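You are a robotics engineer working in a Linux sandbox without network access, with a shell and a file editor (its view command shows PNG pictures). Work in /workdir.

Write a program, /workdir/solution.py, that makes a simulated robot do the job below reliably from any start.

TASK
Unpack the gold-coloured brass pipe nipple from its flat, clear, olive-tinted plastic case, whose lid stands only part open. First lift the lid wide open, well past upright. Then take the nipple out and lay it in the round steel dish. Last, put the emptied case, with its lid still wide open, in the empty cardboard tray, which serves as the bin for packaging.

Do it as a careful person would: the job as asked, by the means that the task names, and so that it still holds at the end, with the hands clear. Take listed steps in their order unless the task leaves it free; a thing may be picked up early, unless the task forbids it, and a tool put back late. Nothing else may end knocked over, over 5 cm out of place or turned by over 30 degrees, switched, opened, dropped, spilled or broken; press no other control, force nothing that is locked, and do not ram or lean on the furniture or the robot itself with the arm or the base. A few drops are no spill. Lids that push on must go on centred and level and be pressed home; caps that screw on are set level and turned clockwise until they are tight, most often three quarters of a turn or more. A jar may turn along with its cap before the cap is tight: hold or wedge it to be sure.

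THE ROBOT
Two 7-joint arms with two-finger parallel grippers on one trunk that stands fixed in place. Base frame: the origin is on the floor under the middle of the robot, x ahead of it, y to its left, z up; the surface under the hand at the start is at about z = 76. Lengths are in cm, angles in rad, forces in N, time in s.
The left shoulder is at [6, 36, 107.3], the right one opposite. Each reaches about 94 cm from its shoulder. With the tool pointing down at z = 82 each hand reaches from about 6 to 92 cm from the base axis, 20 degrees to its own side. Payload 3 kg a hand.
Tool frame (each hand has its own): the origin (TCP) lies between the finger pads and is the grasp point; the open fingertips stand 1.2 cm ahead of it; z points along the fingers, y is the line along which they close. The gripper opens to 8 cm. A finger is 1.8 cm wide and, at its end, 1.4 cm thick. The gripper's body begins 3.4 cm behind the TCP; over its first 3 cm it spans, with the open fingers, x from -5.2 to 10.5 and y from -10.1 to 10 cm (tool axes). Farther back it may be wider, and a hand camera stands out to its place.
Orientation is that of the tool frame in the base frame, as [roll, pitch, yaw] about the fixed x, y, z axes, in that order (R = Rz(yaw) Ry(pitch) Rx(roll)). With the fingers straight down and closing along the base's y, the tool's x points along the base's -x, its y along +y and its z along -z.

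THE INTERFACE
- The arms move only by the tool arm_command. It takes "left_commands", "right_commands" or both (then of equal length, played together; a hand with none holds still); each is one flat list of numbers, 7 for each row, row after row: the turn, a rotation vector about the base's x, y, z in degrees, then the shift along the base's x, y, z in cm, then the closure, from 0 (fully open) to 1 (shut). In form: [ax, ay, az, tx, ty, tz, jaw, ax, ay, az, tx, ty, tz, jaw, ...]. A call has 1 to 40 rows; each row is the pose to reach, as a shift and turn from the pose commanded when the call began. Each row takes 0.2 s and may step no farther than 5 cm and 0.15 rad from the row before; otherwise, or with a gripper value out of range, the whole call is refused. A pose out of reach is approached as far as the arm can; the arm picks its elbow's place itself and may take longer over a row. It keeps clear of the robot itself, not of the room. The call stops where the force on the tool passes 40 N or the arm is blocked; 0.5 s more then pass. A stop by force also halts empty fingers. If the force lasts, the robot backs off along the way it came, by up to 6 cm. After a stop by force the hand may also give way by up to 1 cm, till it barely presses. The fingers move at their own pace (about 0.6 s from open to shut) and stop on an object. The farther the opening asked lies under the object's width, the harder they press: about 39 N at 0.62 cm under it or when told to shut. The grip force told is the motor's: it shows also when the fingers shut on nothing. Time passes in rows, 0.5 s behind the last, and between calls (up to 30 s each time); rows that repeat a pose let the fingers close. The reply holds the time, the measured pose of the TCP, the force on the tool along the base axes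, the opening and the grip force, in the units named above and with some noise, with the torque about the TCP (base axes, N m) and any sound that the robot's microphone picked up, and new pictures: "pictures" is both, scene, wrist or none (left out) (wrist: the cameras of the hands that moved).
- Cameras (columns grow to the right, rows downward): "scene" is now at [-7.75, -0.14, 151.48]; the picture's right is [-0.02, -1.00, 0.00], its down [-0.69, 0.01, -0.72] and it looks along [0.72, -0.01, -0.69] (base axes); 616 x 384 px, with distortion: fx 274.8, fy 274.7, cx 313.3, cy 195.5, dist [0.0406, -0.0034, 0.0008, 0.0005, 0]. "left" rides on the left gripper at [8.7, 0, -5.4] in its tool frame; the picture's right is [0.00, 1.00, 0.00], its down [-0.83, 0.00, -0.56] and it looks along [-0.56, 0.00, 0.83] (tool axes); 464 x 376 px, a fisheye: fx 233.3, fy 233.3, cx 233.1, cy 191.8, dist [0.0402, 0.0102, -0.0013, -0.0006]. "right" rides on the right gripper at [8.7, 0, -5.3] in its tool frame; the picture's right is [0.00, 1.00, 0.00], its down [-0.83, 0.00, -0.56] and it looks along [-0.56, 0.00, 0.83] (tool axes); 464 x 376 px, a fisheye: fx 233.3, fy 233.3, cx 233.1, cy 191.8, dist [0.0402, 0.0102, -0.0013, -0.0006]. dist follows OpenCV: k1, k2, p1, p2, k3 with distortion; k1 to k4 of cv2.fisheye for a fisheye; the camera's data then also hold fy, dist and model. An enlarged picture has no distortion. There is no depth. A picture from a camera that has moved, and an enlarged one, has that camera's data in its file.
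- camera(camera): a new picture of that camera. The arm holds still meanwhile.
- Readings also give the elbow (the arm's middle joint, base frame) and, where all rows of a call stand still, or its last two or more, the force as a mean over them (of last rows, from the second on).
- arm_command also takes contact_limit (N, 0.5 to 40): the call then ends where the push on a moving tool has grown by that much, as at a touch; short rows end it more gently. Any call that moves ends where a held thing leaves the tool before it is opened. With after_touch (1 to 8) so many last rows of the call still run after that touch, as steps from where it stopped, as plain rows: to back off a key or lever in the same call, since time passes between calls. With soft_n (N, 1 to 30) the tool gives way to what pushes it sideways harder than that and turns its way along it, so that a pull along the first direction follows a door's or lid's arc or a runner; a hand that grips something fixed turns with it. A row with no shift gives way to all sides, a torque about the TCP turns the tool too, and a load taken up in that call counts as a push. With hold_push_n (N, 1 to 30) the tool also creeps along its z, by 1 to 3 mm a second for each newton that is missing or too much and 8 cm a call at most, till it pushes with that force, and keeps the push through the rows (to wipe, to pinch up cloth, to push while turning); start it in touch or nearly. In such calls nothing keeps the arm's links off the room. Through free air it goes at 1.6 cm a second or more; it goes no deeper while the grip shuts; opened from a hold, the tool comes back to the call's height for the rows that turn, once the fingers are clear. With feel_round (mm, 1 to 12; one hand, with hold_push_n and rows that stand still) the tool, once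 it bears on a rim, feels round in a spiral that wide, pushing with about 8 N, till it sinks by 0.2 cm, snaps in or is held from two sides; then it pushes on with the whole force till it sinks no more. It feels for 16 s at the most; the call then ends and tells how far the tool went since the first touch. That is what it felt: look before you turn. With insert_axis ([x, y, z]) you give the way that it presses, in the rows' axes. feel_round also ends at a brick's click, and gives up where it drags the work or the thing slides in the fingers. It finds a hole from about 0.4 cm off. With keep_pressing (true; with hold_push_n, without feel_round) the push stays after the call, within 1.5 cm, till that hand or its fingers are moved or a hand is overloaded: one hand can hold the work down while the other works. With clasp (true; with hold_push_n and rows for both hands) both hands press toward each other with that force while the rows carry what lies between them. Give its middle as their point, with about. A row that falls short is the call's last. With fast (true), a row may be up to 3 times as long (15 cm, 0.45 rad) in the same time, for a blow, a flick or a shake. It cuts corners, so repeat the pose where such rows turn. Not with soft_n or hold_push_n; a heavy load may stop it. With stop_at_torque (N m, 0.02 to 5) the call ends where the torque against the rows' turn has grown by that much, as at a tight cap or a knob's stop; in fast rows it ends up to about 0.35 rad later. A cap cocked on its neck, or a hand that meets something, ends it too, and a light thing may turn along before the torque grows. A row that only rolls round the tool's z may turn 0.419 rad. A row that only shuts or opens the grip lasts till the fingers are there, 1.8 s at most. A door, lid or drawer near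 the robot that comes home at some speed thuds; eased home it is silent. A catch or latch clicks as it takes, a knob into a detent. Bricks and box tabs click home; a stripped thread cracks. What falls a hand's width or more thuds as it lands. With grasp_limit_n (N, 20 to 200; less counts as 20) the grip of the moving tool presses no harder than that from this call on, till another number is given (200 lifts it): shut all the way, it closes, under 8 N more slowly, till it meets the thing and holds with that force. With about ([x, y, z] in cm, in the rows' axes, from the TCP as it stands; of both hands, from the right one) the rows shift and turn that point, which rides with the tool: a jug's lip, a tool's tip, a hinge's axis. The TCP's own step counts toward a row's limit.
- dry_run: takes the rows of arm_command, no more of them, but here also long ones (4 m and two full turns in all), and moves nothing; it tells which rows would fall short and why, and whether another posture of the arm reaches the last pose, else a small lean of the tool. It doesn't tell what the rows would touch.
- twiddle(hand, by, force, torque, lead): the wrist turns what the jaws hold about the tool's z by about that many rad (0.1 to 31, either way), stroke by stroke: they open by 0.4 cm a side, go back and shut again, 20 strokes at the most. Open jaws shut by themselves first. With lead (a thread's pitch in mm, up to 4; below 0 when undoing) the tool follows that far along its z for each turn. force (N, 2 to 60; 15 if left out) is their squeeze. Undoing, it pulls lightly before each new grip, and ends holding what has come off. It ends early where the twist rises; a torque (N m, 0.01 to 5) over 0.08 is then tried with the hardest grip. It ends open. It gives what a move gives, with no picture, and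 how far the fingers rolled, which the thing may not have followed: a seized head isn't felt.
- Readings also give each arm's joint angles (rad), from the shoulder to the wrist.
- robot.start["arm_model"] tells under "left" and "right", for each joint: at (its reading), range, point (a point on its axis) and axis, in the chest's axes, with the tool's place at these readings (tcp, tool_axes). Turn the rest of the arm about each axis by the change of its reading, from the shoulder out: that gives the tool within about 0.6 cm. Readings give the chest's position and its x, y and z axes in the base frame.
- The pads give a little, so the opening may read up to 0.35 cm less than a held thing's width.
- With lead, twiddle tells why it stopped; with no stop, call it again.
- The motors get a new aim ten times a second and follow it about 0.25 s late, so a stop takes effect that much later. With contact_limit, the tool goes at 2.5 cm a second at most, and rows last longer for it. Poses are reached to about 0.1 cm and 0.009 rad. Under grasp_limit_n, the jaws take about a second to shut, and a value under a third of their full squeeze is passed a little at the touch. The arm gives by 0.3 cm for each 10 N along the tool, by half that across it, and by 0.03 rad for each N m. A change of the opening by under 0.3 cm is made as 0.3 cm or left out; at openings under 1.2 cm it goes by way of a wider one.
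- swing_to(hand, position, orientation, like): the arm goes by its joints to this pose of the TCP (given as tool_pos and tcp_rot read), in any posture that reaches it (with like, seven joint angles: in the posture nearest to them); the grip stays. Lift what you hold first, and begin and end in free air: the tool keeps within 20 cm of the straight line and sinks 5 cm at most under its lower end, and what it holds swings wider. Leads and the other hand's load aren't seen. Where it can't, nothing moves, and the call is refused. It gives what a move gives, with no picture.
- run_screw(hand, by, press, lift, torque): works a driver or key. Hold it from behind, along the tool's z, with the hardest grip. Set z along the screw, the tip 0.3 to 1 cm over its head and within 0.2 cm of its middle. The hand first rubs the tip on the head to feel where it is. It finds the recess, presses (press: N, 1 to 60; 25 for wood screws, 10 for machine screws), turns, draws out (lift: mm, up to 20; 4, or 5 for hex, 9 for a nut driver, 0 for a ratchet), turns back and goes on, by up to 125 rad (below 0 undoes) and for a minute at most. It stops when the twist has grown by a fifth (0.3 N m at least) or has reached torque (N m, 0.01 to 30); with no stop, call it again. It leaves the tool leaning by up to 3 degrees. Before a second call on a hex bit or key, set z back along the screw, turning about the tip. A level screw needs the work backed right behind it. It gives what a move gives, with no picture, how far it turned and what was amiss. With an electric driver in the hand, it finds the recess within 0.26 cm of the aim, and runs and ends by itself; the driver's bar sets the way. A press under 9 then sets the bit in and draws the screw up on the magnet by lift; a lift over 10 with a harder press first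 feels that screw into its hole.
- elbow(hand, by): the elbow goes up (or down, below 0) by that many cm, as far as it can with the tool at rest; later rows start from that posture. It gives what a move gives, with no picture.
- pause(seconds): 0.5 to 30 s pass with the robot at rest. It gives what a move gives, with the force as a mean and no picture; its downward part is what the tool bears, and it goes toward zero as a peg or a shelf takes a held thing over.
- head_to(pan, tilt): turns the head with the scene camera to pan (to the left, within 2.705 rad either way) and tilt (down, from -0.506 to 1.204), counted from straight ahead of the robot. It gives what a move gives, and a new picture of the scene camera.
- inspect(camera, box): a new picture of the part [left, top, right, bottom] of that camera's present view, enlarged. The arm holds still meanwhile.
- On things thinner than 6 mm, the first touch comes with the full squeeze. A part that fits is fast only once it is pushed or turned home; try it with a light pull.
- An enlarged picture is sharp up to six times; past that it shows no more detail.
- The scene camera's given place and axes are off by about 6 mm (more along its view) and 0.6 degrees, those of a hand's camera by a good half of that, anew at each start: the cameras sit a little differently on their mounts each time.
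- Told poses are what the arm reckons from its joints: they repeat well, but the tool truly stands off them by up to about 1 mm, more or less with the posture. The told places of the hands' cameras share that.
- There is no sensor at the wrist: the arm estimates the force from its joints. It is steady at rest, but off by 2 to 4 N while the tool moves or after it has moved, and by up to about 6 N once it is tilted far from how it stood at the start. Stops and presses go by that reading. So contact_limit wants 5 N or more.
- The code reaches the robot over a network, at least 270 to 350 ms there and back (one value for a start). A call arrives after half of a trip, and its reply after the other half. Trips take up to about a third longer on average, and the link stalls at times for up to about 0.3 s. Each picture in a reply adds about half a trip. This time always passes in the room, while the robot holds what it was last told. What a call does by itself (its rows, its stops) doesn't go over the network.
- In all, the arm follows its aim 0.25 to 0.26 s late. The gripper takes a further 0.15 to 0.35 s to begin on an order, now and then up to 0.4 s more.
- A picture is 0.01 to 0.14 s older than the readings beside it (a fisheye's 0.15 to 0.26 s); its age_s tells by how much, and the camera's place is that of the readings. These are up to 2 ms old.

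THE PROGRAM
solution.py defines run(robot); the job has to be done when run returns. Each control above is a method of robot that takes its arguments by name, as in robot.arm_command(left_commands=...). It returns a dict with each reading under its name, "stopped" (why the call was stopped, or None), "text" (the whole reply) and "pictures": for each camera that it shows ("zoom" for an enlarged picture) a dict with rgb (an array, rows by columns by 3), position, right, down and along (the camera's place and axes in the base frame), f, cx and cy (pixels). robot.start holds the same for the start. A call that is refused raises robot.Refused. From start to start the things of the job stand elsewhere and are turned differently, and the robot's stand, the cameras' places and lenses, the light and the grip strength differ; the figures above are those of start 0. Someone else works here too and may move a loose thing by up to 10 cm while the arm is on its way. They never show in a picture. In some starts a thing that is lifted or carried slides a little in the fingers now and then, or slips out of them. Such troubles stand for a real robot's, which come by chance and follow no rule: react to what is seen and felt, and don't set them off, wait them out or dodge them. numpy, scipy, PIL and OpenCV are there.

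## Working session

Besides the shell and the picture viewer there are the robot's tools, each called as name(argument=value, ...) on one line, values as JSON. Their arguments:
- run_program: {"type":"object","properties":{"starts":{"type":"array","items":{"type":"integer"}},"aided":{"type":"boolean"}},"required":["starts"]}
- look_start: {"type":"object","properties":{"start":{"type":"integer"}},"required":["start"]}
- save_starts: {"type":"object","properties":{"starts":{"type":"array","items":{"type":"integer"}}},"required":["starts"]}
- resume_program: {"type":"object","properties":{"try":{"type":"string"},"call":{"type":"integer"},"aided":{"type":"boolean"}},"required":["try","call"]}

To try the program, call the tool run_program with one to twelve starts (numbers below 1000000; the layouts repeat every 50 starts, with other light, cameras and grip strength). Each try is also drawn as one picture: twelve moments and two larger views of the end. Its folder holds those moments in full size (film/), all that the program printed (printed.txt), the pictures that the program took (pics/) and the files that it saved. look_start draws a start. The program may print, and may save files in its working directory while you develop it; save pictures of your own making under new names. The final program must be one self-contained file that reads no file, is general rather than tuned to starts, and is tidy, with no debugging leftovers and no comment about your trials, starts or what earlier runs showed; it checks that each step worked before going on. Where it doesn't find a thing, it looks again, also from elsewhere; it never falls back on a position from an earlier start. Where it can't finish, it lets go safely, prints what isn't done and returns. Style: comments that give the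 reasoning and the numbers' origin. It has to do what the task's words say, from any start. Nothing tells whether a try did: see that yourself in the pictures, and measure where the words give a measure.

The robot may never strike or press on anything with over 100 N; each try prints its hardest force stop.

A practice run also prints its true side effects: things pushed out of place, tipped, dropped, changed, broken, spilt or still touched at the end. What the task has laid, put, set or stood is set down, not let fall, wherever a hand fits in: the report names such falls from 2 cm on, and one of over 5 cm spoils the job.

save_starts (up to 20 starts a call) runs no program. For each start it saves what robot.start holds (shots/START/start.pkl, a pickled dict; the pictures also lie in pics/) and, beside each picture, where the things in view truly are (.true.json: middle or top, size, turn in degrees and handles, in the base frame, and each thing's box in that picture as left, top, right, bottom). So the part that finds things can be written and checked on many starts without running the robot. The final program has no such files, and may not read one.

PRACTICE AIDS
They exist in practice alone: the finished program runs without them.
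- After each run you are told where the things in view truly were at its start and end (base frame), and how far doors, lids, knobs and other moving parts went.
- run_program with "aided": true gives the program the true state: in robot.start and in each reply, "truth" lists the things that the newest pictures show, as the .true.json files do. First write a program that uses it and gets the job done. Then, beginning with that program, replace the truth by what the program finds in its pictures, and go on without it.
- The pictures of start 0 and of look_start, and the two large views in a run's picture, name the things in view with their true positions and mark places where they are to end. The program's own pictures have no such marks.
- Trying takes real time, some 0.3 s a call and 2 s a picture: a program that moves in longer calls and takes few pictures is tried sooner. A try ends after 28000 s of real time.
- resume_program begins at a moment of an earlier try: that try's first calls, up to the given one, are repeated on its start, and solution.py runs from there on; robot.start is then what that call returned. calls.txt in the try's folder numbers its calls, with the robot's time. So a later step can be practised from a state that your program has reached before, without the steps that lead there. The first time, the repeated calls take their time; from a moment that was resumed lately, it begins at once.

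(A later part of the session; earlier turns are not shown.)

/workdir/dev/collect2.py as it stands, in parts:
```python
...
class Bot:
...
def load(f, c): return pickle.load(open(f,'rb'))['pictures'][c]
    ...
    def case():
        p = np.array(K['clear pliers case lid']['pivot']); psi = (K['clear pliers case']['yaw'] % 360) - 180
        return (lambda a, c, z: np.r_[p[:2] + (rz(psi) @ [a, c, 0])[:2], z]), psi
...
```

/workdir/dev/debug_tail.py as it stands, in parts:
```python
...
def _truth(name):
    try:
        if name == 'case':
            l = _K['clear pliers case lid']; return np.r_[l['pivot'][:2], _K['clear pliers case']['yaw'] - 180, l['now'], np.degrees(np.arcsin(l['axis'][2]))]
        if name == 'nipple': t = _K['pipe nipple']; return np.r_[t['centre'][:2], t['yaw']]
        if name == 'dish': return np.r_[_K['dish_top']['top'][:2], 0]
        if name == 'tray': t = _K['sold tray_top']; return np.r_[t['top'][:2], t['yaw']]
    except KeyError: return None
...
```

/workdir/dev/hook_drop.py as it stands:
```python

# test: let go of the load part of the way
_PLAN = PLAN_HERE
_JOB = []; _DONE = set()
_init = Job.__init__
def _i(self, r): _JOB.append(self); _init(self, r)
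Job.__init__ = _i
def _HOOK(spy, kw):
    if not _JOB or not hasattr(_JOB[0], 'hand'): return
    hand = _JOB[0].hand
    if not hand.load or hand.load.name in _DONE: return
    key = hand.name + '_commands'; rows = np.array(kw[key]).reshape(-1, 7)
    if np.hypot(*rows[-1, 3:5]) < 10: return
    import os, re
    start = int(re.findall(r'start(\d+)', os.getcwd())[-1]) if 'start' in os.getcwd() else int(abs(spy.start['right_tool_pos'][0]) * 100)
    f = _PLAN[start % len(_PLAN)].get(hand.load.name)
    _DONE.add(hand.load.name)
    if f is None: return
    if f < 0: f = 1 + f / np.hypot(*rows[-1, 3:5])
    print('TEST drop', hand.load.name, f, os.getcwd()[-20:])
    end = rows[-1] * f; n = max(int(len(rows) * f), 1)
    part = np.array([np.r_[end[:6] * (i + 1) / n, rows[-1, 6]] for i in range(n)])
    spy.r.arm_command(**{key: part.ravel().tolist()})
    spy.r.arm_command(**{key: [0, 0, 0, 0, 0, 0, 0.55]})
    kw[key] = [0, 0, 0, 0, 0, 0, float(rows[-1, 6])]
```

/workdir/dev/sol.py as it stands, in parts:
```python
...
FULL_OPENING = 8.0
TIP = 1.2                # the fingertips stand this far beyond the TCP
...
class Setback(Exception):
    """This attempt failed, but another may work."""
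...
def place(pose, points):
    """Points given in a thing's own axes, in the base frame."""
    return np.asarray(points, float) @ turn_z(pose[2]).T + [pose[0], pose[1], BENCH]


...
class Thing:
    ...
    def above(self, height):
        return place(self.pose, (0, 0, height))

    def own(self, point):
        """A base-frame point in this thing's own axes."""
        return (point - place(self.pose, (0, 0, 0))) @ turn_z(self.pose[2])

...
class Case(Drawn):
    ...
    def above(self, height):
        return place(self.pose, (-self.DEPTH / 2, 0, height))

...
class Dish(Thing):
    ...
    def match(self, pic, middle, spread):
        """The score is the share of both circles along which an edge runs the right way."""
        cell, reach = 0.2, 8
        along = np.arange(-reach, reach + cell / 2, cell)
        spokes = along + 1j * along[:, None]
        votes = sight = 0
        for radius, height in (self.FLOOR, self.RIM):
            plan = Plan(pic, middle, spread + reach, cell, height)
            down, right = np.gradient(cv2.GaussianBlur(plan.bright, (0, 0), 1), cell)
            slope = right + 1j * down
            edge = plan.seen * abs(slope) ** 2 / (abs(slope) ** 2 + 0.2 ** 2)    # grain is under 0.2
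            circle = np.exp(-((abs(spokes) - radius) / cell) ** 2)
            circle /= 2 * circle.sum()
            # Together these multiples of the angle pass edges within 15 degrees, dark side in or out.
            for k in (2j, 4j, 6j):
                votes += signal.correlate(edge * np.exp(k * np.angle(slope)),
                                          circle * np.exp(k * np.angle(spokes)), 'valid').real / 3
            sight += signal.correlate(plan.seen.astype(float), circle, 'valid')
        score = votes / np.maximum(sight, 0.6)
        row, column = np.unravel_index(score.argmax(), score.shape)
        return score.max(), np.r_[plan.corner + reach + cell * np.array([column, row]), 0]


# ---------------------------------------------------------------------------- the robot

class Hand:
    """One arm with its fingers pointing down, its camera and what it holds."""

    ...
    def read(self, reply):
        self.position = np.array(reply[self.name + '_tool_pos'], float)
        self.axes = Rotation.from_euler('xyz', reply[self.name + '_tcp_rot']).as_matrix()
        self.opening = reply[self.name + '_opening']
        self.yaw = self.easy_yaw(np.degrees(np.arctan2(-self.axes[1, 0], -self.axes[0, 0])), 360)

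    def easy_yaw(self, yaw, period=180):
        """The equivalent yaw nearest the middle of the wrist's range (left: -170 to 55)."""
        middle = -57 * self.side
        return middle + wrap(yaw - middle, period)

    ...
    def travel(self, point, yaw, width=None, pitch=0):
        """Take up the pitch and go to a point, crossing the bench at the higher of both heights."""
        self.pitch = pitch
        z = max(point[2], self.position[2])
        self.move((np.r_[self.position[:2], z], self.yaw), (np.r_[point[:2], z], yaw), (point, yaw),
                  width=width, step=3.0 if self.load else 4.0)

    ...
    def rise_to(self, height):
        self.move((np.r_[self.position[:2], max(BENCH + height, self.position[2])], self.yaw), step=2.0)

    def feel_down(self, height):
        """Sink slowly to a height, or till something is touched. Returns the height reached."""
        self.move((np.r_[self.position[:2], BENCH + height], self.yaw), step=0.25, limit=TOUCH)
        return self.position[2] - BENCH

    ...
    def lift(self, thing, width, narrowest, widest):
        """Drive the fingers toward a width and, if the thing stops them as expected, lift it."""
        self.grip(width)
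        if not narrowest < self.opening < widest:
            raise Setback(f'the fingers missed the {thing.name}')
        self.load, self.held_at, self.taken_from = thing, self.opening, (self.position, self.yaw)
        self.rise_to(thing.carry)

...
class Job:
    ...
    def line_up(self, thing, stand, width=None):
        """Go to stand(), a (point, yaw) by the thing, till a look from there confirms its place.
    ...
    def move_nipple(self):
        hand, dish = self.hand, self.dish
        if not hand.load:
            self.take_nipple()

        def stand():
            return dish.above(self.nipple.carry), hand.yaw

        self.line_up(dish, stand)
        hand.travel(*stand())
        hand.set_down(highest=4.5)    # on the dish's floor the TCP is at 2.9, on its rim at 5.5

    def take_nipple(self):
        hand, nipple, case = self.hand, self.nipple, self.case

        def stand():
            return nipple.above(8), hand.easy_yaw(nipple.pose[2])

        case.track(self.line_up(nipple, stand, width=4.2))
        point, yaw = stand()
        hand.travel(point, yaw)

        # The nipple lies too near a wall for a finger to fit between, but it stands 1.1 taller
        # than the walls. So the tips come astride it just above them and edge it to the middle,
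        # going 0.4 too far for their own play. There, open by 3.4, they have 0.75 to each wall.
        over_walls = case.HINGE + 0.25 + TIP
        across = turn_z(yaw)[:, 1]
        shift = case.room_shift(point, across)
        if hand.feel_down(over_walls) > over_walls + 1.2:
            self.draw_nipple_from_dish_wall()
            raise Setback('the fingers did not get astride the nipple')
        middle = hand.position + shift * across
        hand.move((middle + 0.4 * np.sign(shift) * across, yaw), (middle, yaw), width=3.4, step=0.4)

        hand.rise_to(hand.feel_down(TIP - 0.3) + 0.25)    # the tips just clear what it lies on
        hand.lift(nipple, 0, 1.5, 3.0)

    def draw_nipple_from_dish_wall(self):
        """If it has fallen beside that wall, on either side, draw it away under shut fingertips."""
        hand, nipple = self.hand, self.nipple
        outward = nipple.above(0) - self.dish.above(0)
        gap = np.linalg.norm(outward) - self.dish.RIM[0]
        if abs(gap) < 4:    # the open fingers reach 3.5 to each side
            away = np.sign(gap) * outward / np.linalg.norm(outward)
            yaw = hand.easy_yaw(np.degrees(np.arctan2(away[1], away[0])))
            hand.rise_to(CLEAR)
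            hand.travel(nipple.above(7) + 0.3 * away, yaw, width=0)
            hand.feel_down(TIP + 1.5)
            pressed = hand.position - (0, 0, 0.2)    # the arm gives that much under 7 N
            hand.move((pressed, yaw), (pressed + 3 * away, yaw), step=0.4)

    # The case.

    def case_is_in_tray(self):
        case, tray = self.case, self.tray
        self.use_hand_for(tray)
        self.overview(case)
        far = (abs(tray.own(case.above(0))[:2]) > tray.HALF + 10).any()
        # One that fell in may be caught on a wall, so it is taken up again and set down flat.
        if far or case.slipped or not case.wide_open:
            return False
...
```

```bash
cd /workdir && for s in 117 119 121; do echo "== $s"; awk '$1>60 && $1<165' runs/019_start$s/trace.txt | head -48 | cut -c1-175; done
```

```text
== 117
60.4 left rows 1 lim None -> [49.95, 5.21, 77.64] yaw -90 op 3.4 F [0.7, 3.2, -0.6]  
61.8 left rows 1 lim None -> [49.94, 5.19, 77.63] yaw -90 op 2.52 F [1.5, 2.2, -0.6]  
63.2 left rows 3 lim None -> [49.96, 5.19, 83.56] yaw -90 op 2.52 F [1.3, 2.4, -0.8]  
68.5 left rows 1 lim None -> [45.94, 20.47, 83.49] yaw -90 op 1.94 F [1.6, 0.5, 0.7]  
69.5 left rows 1 lim None -> [45.99, 20.53, 85.06] yaw -90 op 1.94 F [1.2, 1.7, -2.5]  
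71.3 left rows 5 lim None -> [44.42, 26.59, 83.48] yaw -90 op 1.92 F [1.0, 2.5, 2.6]  
71.3 SEE dish fisheye eye [45. 35. 89.] spread 15 score 0.69 pose [45.6 27.   0. ] err [ 0.  -0.4  0. ] 0.1s
73.3 left rows 3 lim None -> [45.6, 27.02, 83.5] yaw -90 op 1.92 F [2.4, 1.0, -0.8]  
77.7 left rows 26 lim 7.0 -> [45.64, 26.97, 79.86] yaw -90 op 1.92 F [1.4, 3.2, 2.8] stopped in row 17 (left hand): the force on the tool changed by as much as was asked; the 
79.1 left rows 1 lim None -> [45.65, 26.97, 79.86] yaw -90 op 3.93 F [1.6, 2.3, 2.2]  
80.5 left rows 3 lim None -> [45.57, 26.96, 84.95] yaw -90 op 3.93 F [1.2, 0.9, -1.6]  
82.5 left rows 6 lim None -> [45.66, 26.94, 98.03] yaw -90 op 7.97 F [2.4, 1.2, -0.9]  
82.5 SEE nipple fisheye eye [ 46.  35. 103.] spread 15 score 0.71 pose [45.5 20.6 88.2] err [-0.13 -2.4  -1.78] 0.2s
84.8 left rows 4 lim None -> [45.48, 20.63, 97.99] yaw -90 op 7.97 F [2.1, 2.7, 1.4]  
84.8 SEE nipple fisheye eye [ 46.  29. 103.] spread 15 score 0.76 pose [45.6 21.9 89.7] err [-0.05 -1.15 -0.31] 0.3s
84.8 SEE dish fisheye eye [ 46.  29. 103.] spread 15 score 0.61 pose [45.4 27.4  0. ] err [-0.2  0.   0. ] 0.1s
87.7 left rows 6 lim None -> [45.47, 21.85, 84.05] yaw -90 op 4.17 F [2.7, 1.7, 0.7]  
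87.7 SEE nipple fisheye eye [46. 30. 89.] spread 15 score 0.65 pose [ 45.9  22.4 100.5] err [ 0.32 -0.6  10.54] 0.2s
92.8 left rows 18 lim None -> [45.65, 21.84, 97.98] yaw -0 op 4.17 F [2.6, 1.8, -0.2]  
92.8 SEE nipple fisheye eye [ 37.  22. 103.] spread 25 score 0.91 pose [46.4 22.9 99.5] err [ 0.83 -0.07  9.54] 0.4s
92.8 SEE case fisheye eye [ 37.  22. 103.] spread 15 score 0.88 pose [ 53.8   5.1   0.1 180.2] err [-0.06  0.14  0.12 12.11  0.  ] 0.6s
98.5 left rows 17 lim None -> [46.36, 22.94, 84.0] yaw -80 op 4.17 F [-0.4, 0.7, -0.3]  
103.5 left rows 21 lim 7.0 -> [46.42, 22.96, 79.55] yaw -80 op 4.17 F [1.5, 4.1, 2.6] stopped in row 20 (left hand): the force on the tool changed by as much as was asked; the
105.2 left rows 2 lim None -> [46.42, 22.97, 79.55] yaw -81 op 3.37 F [1.9, 3.1, 0.4]  
107.3 left rows 11 lim 7.0 -> [46.44, 23.01, 78.81] yaw -81 op 3.37 F [0.4, 2.1, 2.6] stopped in row 6 (left hand): the force on the tool changed by as much as was asked; the 
108.4 left rows 1 lim None -> [46.37, 22.96, 78.88] yaw -81 op 3.37 F [1.3, 3.2, -0.8]  
109.8 left rows 1 lim None -> [46.38, 22.94, 78.9] yaw -81 op 0.0 F [1.0, 1.6, -0.5]  
111.4 left rows 4 lim None -> [46.37, 22.97, 85.08] yaw -81 op 0.0 F [1.9, 1.0, -2.7]  
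113.4 left rows 6 lim None -> [46.47, 22.94, 97.96] yaw -81 op 8.01 F [1.9, 2.8, -0.4]  
113.4 SEE nipple fisheye eye [ 45.  31. 103.] spread 15 score 0.91 pose [56.1 21.8 39.6] err [-0.3   0.3  -0.37] 0.2s
115.9 left rows 5 lim None -> [56.12, 21.84, 97.97] yaw -81 op 8.01 F [1.9, 1.1, 1.3]  
115.9 SEE nipple fisheye eye [ 55.  30. 103.] spread 15 score 0.97 pose [56.3 21.6 39.6] err [-0.11  0.15 -0.39] 0.2s
115.9 SEE dish fisheye eye [ 55.  30. 103.] spread 15 score 0.57 pose [45.4 27.2  0. ] err [-0.2 -0.2  0. ] 0.1s
120.3 left rows 14 lim None -> [56.22, 21.51, 84.08] yaw -141 op 4.2 F [2.8, 1.0, 0.9]  
120.3 SEE nipple fisheye eye [63. 27. 89.] spread 15 score 0.95 pose [56.5 21.7 39. ] err [ 0.06  0.16 -1.01] 0.2s
120.3 SEE case fisheye eye [63. 27. 89.] spread 15 score 0.40 pose [ 54.3  18.7 234.6  71.9] err [   0.39   13.7  -125.4   -96.22    0.  ] 0.5s
122.9 left rows 3 lim None -> [56.5, 21.69, 83.95] yaw -141 op 4.2 F [0.6, 1.6, 0.4]  
127.9 left rows 21 lim 7.0 -> [56.52, 21.72, 78.85] yaw -141 op 4.2 F [1.7, 2.1, 0.4]  
129.6 left rows 2 lim None -> [56.5, 21.72, 78.85] yaw -141 op 3.4 F [1.0, 2.4, -0.2]  
132.1 left rows 8 lim 7.0 -> [56.44, 21.69, 77.22] yaw -141 op 3.4 F [1.4, 1.7, -0.4] stopped in row 8 (left hand): the force on the tool passed its limit at 40 N (the reading
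133.1 left rows 1 lim None -> [56.45, 21.7, 77.49] yaw -141 op 3.4 F [0.4, 2.0, -2.4]  
134.4 left rows 1 lim None -> [56.45, 21.7, 77.5] yaw -141 op 2.53 F [0.5, 2.3, -2.3]  
136.0 left rows 4 lim None -> [56.44, 21.69, 83.51] yaw -141 op 2.53 F [2.4, 2.5, -2.7]  
138.2 left rows 7 lim None -> [45.42, 27.16, 83.51] yaw -141 op 2.53 F [3.2, 1.5, -3.2]  
138.2 SEE dish fisheye eye [52. 32. 89.] spread 15 score 0.53 pose [45.4 27.2  0. ] err [-0.2 -0.2  0. ] 0.1s
140.2 left rows 3 lim None -> [45.43, 27.28, 83.44] yaw -141 op 2.53 F [2.2, 1.3, -3.3]  
145.1 left rows 25 lim 7.0 -> [45.45, 27.28, 78.9] yaw -141 op 2.53 F [1.9, 1.8, 0.2] stopped in row 20 (left hand): the force on the tool changed by as much as was asked; the
146.5 left rows 1 lim None -> [45.45, 27.28, 78.9] yaw -141 op 4.54 F [1.9, 2.1, 0.0]  
== 119
60.4 left rows 1 lim None -> [55.1, -4.97, 77.62] yaw -90 op 2.53 F [0.4, -0.6, -0.3]  
62.0 left rows 3 lim None -> [55.07, -4.93, 83.6] yaw -90 op 2.53 F [-0.3, 2.6, -0.5]  
67.1 left rows 1 lim None -> [51.17, 12.77, 83.45] yaw -90 op 0.0 F [-0.2, -0.1, 1.3]  
68.1 left rows 1 lim None -> [51.12, 12.79, 85.05] yaw -90 op 0.0 F [0.3, 1.2, 0.1]  
70.1 left rows 6 lim None -> [51.2, 12.79, 97.99] yaw -90 op 8.0 F [-1.0, 1.3, 1.1]  
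70.1 SEE nipple fisheye eye [ 51.  21. 103.] spread 15 score 0.88 pose [49.9 10.8 31.4] err [-0.12  0.01 -0.58] 0.3s
70.1 SEE dish fisheye eye [ 51.  21. 103.] spread 15 score 0.67 pose [50.  20.6  0. ] err [-0.1 -0.1  0. ] 0.1s
76.5 left rows 23 lim None -> [49.82, 10.79, 83.94] yaw 31 op 4.21 F [-0.1, 0.4, -0.5]  
76.5 SEE nipple fisheye eye [42.  6. 89.] spread 15 score 0.95 pose [49.9 10.8 31.1] err [-0.15 -0.03 -0.86] 0.2s
76.5 SEE case fisheye eye [42.  6. 89.] spread 15 score 0.47 pose [ 59.   -5.    1.5 176.3] err [0.01 0.1  1.51 7.87 0.  ] 0.6s
79.2 left rows 3 lim None -> [49.94, 10.8, 84.09] yaw 31 op 4.21 F [-0.3, 0.6, -0.6]  
82.8 left rows 21 lim 7.0 -> [49.97, 10.71, 81.36] yaw 31 op 4.21 F [0.3, 1.4, 3.5] stopped in row 14 (left hand): the force on the tool changed by as much as was asked; the  
84.1 left rows 2 lim None -> [49.96, 10.75, 84.82] yaw 31 op 4.21 F [0.6, 0.8, 1.0]  
88.9 left rows 20 lim None -> [49.79, 10.51, 83.04] yaw -91 op 0.0 F [-0.4, 1.0, 0.5]  
93.2 left rows 18 lim 7.0 -> [49.82, 10.53, 79.56] yaw -91 op 0.0 F [-0.3, 0.7, 0.2] stopped in row 17 (left hand): the force on the tool changed by as much as was asked; the 
95.0 left rows 9 lim None -> [49.81, 9.62, 79.56] yaw -91 op 0.0 F [0.2, 2.5, 0.5] stopped in row 5 (left hand): the force on the tool passed its limit at 40 N (the readings 
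96.4 left rows 3 lim None -> [49.82, 9.68, 84.98] yaw -91 op 0.0 F [-1.1, 1.3, -0.7]  
98.5 left rows 6 lim None -> [49.87, 10.81, 98.0] yaw -91 op 8.0 F [-0.2, 1.3, -0.9]  
98.5 SEE nipple fisheye eye [ 50.  19. 103.] spread 15 score 0.96 pose [50.1 10.3 30.8] err [ 0.    0.09 -1.25] 0.4s
98.5 SEE dish fisheye eye [ 50.  19. 103.] spread 15 score 0.55 pose [50.2 20.6  0. ] err [ 0.1 -0.1  0. ] 0.1s
104.7 left rows 23 lim None -> [50.12, 10.23, 84.04] yaw 31 op 4.21 F [-0.1, -0.5, 1.6]  
104.7 SEE nipple fisheye eye [43.  6. 89.] spread 15 score 0.96 pose [49.9 10.2 32.3] err [-0.15 -0.01  0.3 ] 0.3s
104.7 SEE case fisheye eye [43.  6. 89.] spread 15 score 0.52 pose [ 58.9  -1.8   1.7 179. ] err [-0.09  3.29  1.69 10.59  0.  ] 0.6s
107.5 left rows 3 lim None -> [49.94, 10.16, 83.97] yaw 32 op 4.21 F [0.5, -0.3, 1.2]  
111.1 left rows 21 lim 7.0 -> [49.89, 10.07, 81.34] yaw 32 op 4.21 F [0.0, 0.6, 3.2] stopped in row 14 (left hand): the force on the tool changed by as much as was asked; the 
112.4 left rows 2 lim None -> [49.88, 10.21, 84.84] yaw 32 op 4.21 F [-0.1, 0.8, 0.8]  
117.2 left rows 20 lim None -> [49.92, 9.85, 83.04] yaw -91 op 0.0 F [-0.7, 1.8, 1.3]  
121.4 left rows 18 lim 7.0 -> [49.97, 9.87, 79.54] yaw -91 op 0.0 F [-1.3, 0.9, 0.6] stopped in row 17 (left hand): the force on the tool changed by as much as was asked; the 
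123.5 left rows 9 lim None -> [49.95, 8.35, 79.54] yaw -91 op 0.0 F [-1.0, 0.6, 1.6] stopped in row 7 (left hand): the force on the tool passed its limit at 40 N (the readings
125.0 left rows 3 lim None -> [50.01, 8.43, 84.98] yaw -91 op 0.0 F [0.4, 2.4, 0.9]  
127.0 left rows 6 lim None -> [49.87, 10.08, 98.01] yaw -91 op 8.0 F [0.1, 0.4, 0.0]  
127.0 SEE nipple fisheye eye [ 50.  19. 103.] spread 15 score 0.98 pose [50.2  9.2 31.6] err [-0.03  0.14 -0.39] 0.2s
127.0 SEE dish fisheye eye [ 50.  19. 103.] spread 15 score 0.57 pose [50.2 20.6  0. ] err [ 0.1 -0.1  0. ] 0.1s
133.2 left rows 23 lim None -> [50.16, 9.25, 84.01] yaw 32 op 4.21 F [-0.2, 0.8, 1.4]  
133.2 SEE nipple fisheye eye [43.  5. 89.] spread 15 score 0.94 pose [50.1  9.1 32.7] err [-0.05 -0.01  0.68] 0.3s
133.2 SEE case fisheye eye [43.  5. 89.] spread 15 score 0.56 pose [ 59.1  -1.5   0.5 167.5] err [ 0.09  3.56  0.55 -0.86  0.  ] 0.6s
135.9 left rows 3 lim None -> [50.19, 9.13, 83.97] yaw 33 op 4.21 F [0.2, 2.0, 0.8]  
141.0 left rows 21 lim 7.0 -> [50.2, 9.14, 78.87] yaw 33 op 4.21 F [0.9, 1.3, 1.7]  
142.2 left rows 2 lim None -> [50.22, 9.16, 78.88] yaw 32 op 3.4 F [1.1, 1.5, 1.6]  
144.9 left rows 8 lim 7.0 -> [50.26, 9.06, 77.24] yaw 32 op 3.4 F [0.8, 0.9, 0.5] stopped in row 8 (left hand): the force on the tool changed by as much as was asked; the c 
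145.9 left rows 1 lim None -> [50.26, 9.08, 77.44] yaw 32 op 3.4 F [0.7, 0.8, 0.4]  
147.3 left rows 1 lim None -> [50.27, 9.07, 77.43] yaw 32 op 2.58 F [0.9, 0.7, 0.4]  
148.9 left rows 4 lim None -> [50.2, 9.18, 83.52] yaw 32 op 2.58 F [0.5, 2.0, -0.8]  
151.0 left rows 6 lim None -> [50.24, 20.58, 83.51] yaw 32 op 2.58 F [-0.3, 1.6, -0.4]  
151.0 SEE dish fisheye eye [43. 16. 89.] spread 15 score 0.51 pose [50.4 20.8  0. ] err [0.3 0.1 0. ] 0.1s
153.0 left rows 3 lim None -> [50.32, 20.75, 83.47] yaw 32 op 2.58 F [0.0, 1.3, -0.7]  
158.1 left rows 26 lim 7.0 -> [50.41, 20.8, 78.84] yaw 32 op 2.58 F [-0.1, 1.1, 0.6] stopped in row 21 (left hand): the force on the tool changed by as much as was asked; the 
159.5 left rows 1 lim None -> [50.41, 20.8, 78.84] yaw 32 op 4.58 F [0.1, 1.2, 0.0]  
== 121
61.1 left rows 1 lim None -> [55.11, 5.12, 77.64] yaw -90 op 2.58 F [-0.2, -1.0, -0.1]  
62.5 left rows 3 lim None -> [55.03, 5.16, 83.57] yaw -90 op 2.58 F [-0.2, 1.0, -0.9]  
68.5 left rows 1 lim None -> [54.5, 33.45, 83.47] yaw -90 op 0.0 F [0.1, -0.5, 0.3]  
69.5 left rows 1 lim None -> [54.5, 33.46, 85.03] yaw -90 op 0.0 F [0.6, -0.2, -0.7]  
71.6 left rows 6 lim None -> [54.47, 33.47, 97.98] yaw -90 op 7.97 F [0.4, 0.5, 0.4]  
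71.6 SEE nipple fisheye eye [ 54.  42. 103.] spread 15 score 0.78 pose [54.8 35.5  1. ] err [-0.05 -0.   -1.99] 0.2s
71.6 SEE dish fisheye eye [ 54.  42. 103.] spread 15 score 0.62 pose [54.8 44.   0. ] err [-0.1  0.   0. ] 0.1s
77.0 left rows 19 lim None -> [54.87, 35.46, 84.03] yaw 1 op 4.17 F [0.2, -0.4, -0.1]  
77.0 SEE nipple fisheye eye [46. 35. 89.] spread 15 score 0.88 pose [54.7 35.5  1.9] err [-0.24 -0.01 -1.08] 0.3s
77.0 SEE case fisheye eye [46. 35. 89.] spread 15 score 0.25 pose [ 62.9  14.8 269.  216.6] err [  3.97   9.78 -91.03  47.84   0.  ] 0.6s
79.9 left rows 3 lim None -> [54.65, 35.51, 83.99] yaw 2 op 4.17 F [0.0, -1.3, 1.0]  
85.0 left rows 21 lim 7.0 -> [54.69, 35.56, 78.97] yaw 2 op 4.22 F [0.2, 4.6, 2.3]  
86.7 left rows 2 lim None -> [54.64, 35.55, 78.89] yaw 2 op 3.47 F [-0.6, 1.6, 0.5]  
88.1 left rows 8 lim 7.0 -> [54.65, 35.56, 78.77] yaw 2 op 3.43 F [0.4, 0.7, -0.4] stopped in row 3 (left hand): the force on the tool changed by as much as was asked; the c 
89.2 left rows 1 lim None -> [54.66, 35.57, 79.03] yaw 2 op 3.42 F [0.0, -0.1, -0.3]  
90.8 left rows 1 lim None -> [54.82, 35.56, 79.57] yaw 2 op 0.75 F [-1.9, -0.8, 10.9]  
92.5 left rows 3 lim None -> [54.64, 35.55, 84.38] yaw 2 op 0.27 F [0.3, -1.1, -4.1]  
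94.5 left rows 6 lim None -> [54.63, 35.46, 98.1] yaw 2 op 8.01 F [0.1, -1.2, 0.1]  
94.5 SEE nipple fisheye eye [ 46.  35. 103.] spread 15 score 0.92 pose [54.9 31.9 -1.4] err [-0.11  0.07 -0.4 ] 0.2s
96.7 left rows 3 lim None -> [54.89, 31.83, 97.96] yaw 2 op 8.01 F [0.2, 1.4, 0.9]  
96.7 SEE nipple fisheye eye [ 46.  31. 103.] spread 15 score 0.97 pose [54.9 31.9 -2.1] err [-0.09  0.06 -1.12] 0.3s
96.7 SEE dish fisheye eye [ 46.  31. 103.] spread 15 score 0.74 pose [55.  40.6  0. ] err [0.2 0.1 0. ] 0.1s
99.7 left rows 6 lim None -> [54.96, 31.84, 84.07] yaw -2 op 4.2 F [-0.5, 0.5, 0.4]  
99.7 SEE nipple fisheye eye [46. 32. 89.] spread 15 score 0.91 pose [54.8 31.8 -1. ] err [-0.17 -0.05 -0.04] 0.3s
99.7 SEE case fisheye eye [46. 32. 89.] spread 15 score 0.43 pose [ 58.1  17.5 277.5 106.7] err [ -0.84  12.46 -82.52 -62.12   0.  ] 0.8s
102.6 left rows 3 lim None -> [54.86, 31.82, 83.99] yaw -1 op 4.2 F [-0.7, 1.2, -1.0]  
107.7 left rows 21 lim 7.0 -> [54.84, 31.89, 78.91] yaw -1 op 4.25 F [0.3, 1.7, 4.4]  
109.5 left rows 2 lim None -> [54.84, 31.83, 78.82] yaw -1 op 3.47 F [0.4, 1.9, 1.8]  
110.9 left rows 8 lim 7.0 -> [54.84, 31.86, 78.62] yaw -1 op 3.45 F [-0.2, 0.7, 2.3] stopped in row 3 (left hand): the force on the tool changed by as much as was asked; the c
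111.9 left rows 1 lim None -> [54.85, 31.84, 78.82] yaw -1 op 3.45 F [0.0, -0.7, 0.9]  
113.4 left rows 1 lim None -> [55.11, 31.88, 79.74] yaw -1 op 0.99 F [-2.0, -0.7, -0.8] stopped in row 1 (left hand): the force on the tool passed its limit at 40 N (the readi
114.8 left rows 3 lim None -> [55.08, 31.91, 84.77] yaw -1 op 0.26 F [1.0, 0.0, -3.1]  
116.9 left rows 6 lim None -> [54.86, 31.66, 98.06] yaw -1 op 7.97 F [1.2, 0.5, 0.0]  
116.9 SEE nipple fisheye eye [ 46.  32. 103.] spread 15 score 0.31 pose [71.  21.9  4. ] err [16.11 -8.31  8.  ] 0.2s
121.4 left rows 15 lim None -> [54.85, 31.78, 98.03] yaw -91 op 7.97 F [-1.8, 0.1, 0.0]  
121.4 SEE nipple fisheye eye [ 55.  40. 103.] spread 25 score 0.30 pose [63.  11.9  3. ] err [  8.11 -18.34   7.05] 0.2s
126.4 left rows 17 lim None -> [50.01, 40.04, 104.92] yaw -0 op 7.97 F [0.3, -0.6, -1.3]  
127.9 right rows 3 lim None -> [49.99, -39.99, 104.99] yaw 0 op 8.01 F [0.3, 0.9, 0.3]  
127.9 SEE nipple zoom eye [ -8.   0. 150.] spread 27 score 0.81 pose [ 54.6  29.5 171.4] err [-0.27 -0.72 -4.56] 0.3s
127.9 SEE nipple zoom eye [ -8.   0. 150.] spread 27 score 0.42 pose [ 69.1 -16.4  64.4] err [ 14.19 -46.65  68.41] 0.2s
127.9 SEE nipple zoom eye [ -8.   0. 150.] spread 27 score 0.62 pose [ 62.  -48.6   7.3] err [  7.07 -78.82  11.28] 0.2s
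132.3 left rows 6 lim None -> [54.67, 29.4, 98.08] yaw 0 op 7.97 F [0.7, -1.2, 1.0]  
132.3 SEE nipple fisheye eye [ 46.  29. 103.] spread 15 score 0.29 pose [ 52.5  29.2 118.8] err [ -2.39  -1.04 -57.25] 0.1s
136.8 left rows 15 lim None -> [54.58, 29.55, 97.94] yaw -90 op 7.97 F [0.2, -1.4, 0.1]  
136.8 SEE nipple fisheye eye [ 54.  38. 103.] spread 25 score 0.25 pose [ 65.   11.9 161.8] err [ 10.1  -18.33 -14.21] 0.3s
141.8 left rows 16 lim None -> [49.95, 40.03, 104.96] yaw 0 op 7.97 F [-1.2, -0.7, 0.5]  
143.3 right rows 3 lim None -> [49.99, -40.0, 105.0] yaw 0 op 8.01 F [0.5, 2.0, 0.1]  
143.3 SEE nipple zoom eye [ -8.   0. 150.] spread 27 score 0.79 pose [ 54.7  29.5 173.1] err [-0.16 -0.7  -2.87] 0.4s
```

View /workdir/runs/019_start121/film.png

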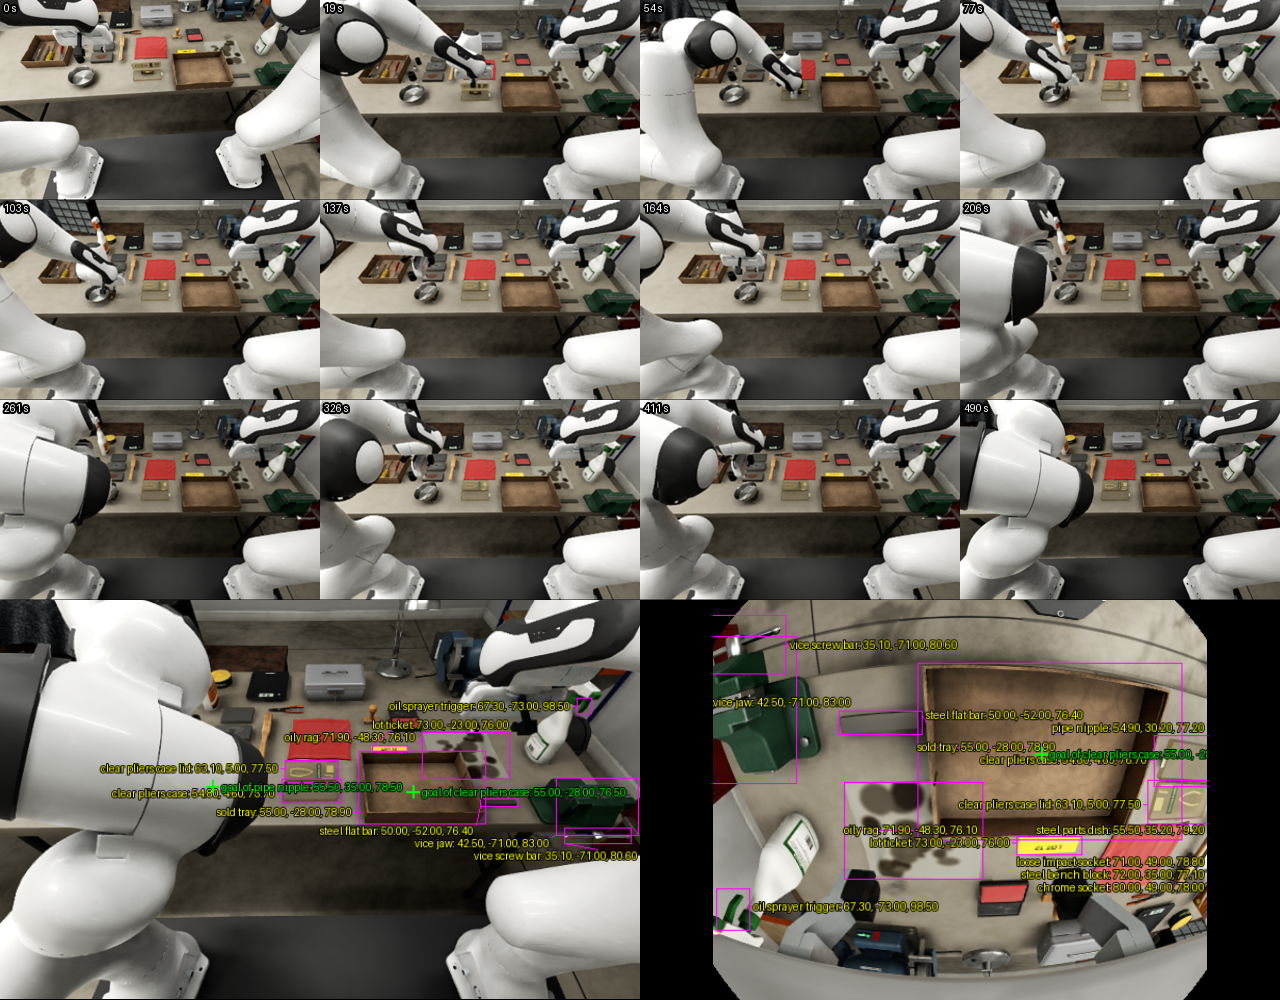

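```bash
cd /workdir && python - <<'E'
import pickle
L=pickle.load(open('runs/019_start121/see.pkl','rb'))
print(L[0]['all']['pipe nipple'], L[0]['all']['steel parts dish'])
s=open('dev/sol.py').read()
def rep(a,b,n=1):
    global s
    assert s.count(a)==n,(a,s.count(a))
    s=s.replace(a,b)
rep('''            self.draw_nipple_from_dish_wall()
''','')
i=s.index('    def draw_nipple_from_dish_wall'); j=s.index('    # The case.\n')
s=s[:i]+'''    def take_nipple_by_ends(self):
        """The fully open fingers have 0.3 to spare at each end, so this is the second choice."""
        hand, nipple = self.hand, self.nipple

        def stand():
            return nipple.above(8), hand.easy_yaw(nipple.pose[2] + 90)

        self.line_up(nipple, stand, FULL_OPENING)
        hand.travel(*stand())
        floor = hand.feel_down(TIP - 0.3)
        if floor > TIP + 0.6:
            raise Setback('the fingers did not get past the ends of the nipple')
        hand.rise_to(floor + 0.25)
        hand.lift(nipple, 0, nipple.LENGTH - 0.6, nipple.LENGTH + 0.4)

'''+s[j:]
rep('''        if not hand.load:
            self.take_nipple()
''','''        if not hand.load:
            # If it has fallen beside the dish, a finger at its side would catch the dish's wall.
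            # Open fingers reach 3.5 across it or 5.4 along it, and want 1.3 of room.
            at_sides, at_ends = (dish.room(self.nipple, way) for way in ((0, 3.5, 0), (5.4, 0, 0)))
            if at_sides < min(at_ends, 1.3):
                self.take_nipple_by_ends()
            else:
                self.take_nipple_by_sides()
''')
rep("    def take_nipple(self):","    def take_nipple_by_sides(self):")
rep('''        return score.max(), np.r_[plan.corner + reach + cell * np.array([column, row]), 0]
''','''        return score.max(), np.r_[plan.corner + reach + cell * np.array([column, row]), 0]

    def room(self, thing, way):
        """The gap between the wall and a line that runs this way and back from a thing's origin."""
        line = self.own(place(thing.pose, np.outer(np.linspace(-1, 1, 15), way)))
        return abs(np.linalg.norm(line, axis=1) - self.RIM[0]).min()
''')
open('dev/sol.py','w').write(s)
E
(cat dev/sol.py dev/debug_tail.py; sed "s/PLAN_HERE/[dict(nipple=f) for f in (-8.7,-9.7,-9.3,-10.3,-9)]/" dev/hook_drop.py) > solution.py
```

```text
{'name': 'pipe nipple', 'centre': [56.7, 4.9, 77.4], 'size': [7.7, 2.7, 2.3], 'yaw': -90.0, 'tilt': 60, 'foot_top_z': [75.4, 79.3]} {'name': 'steel parts dish', 'centre': [54.9, 44.0, 78.1], 'size': [15.0, 14.6, 4.2], 'yaw': 75.0, 'tilt': 0, 'foot_top_z': [76.0, 80.2]}
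```

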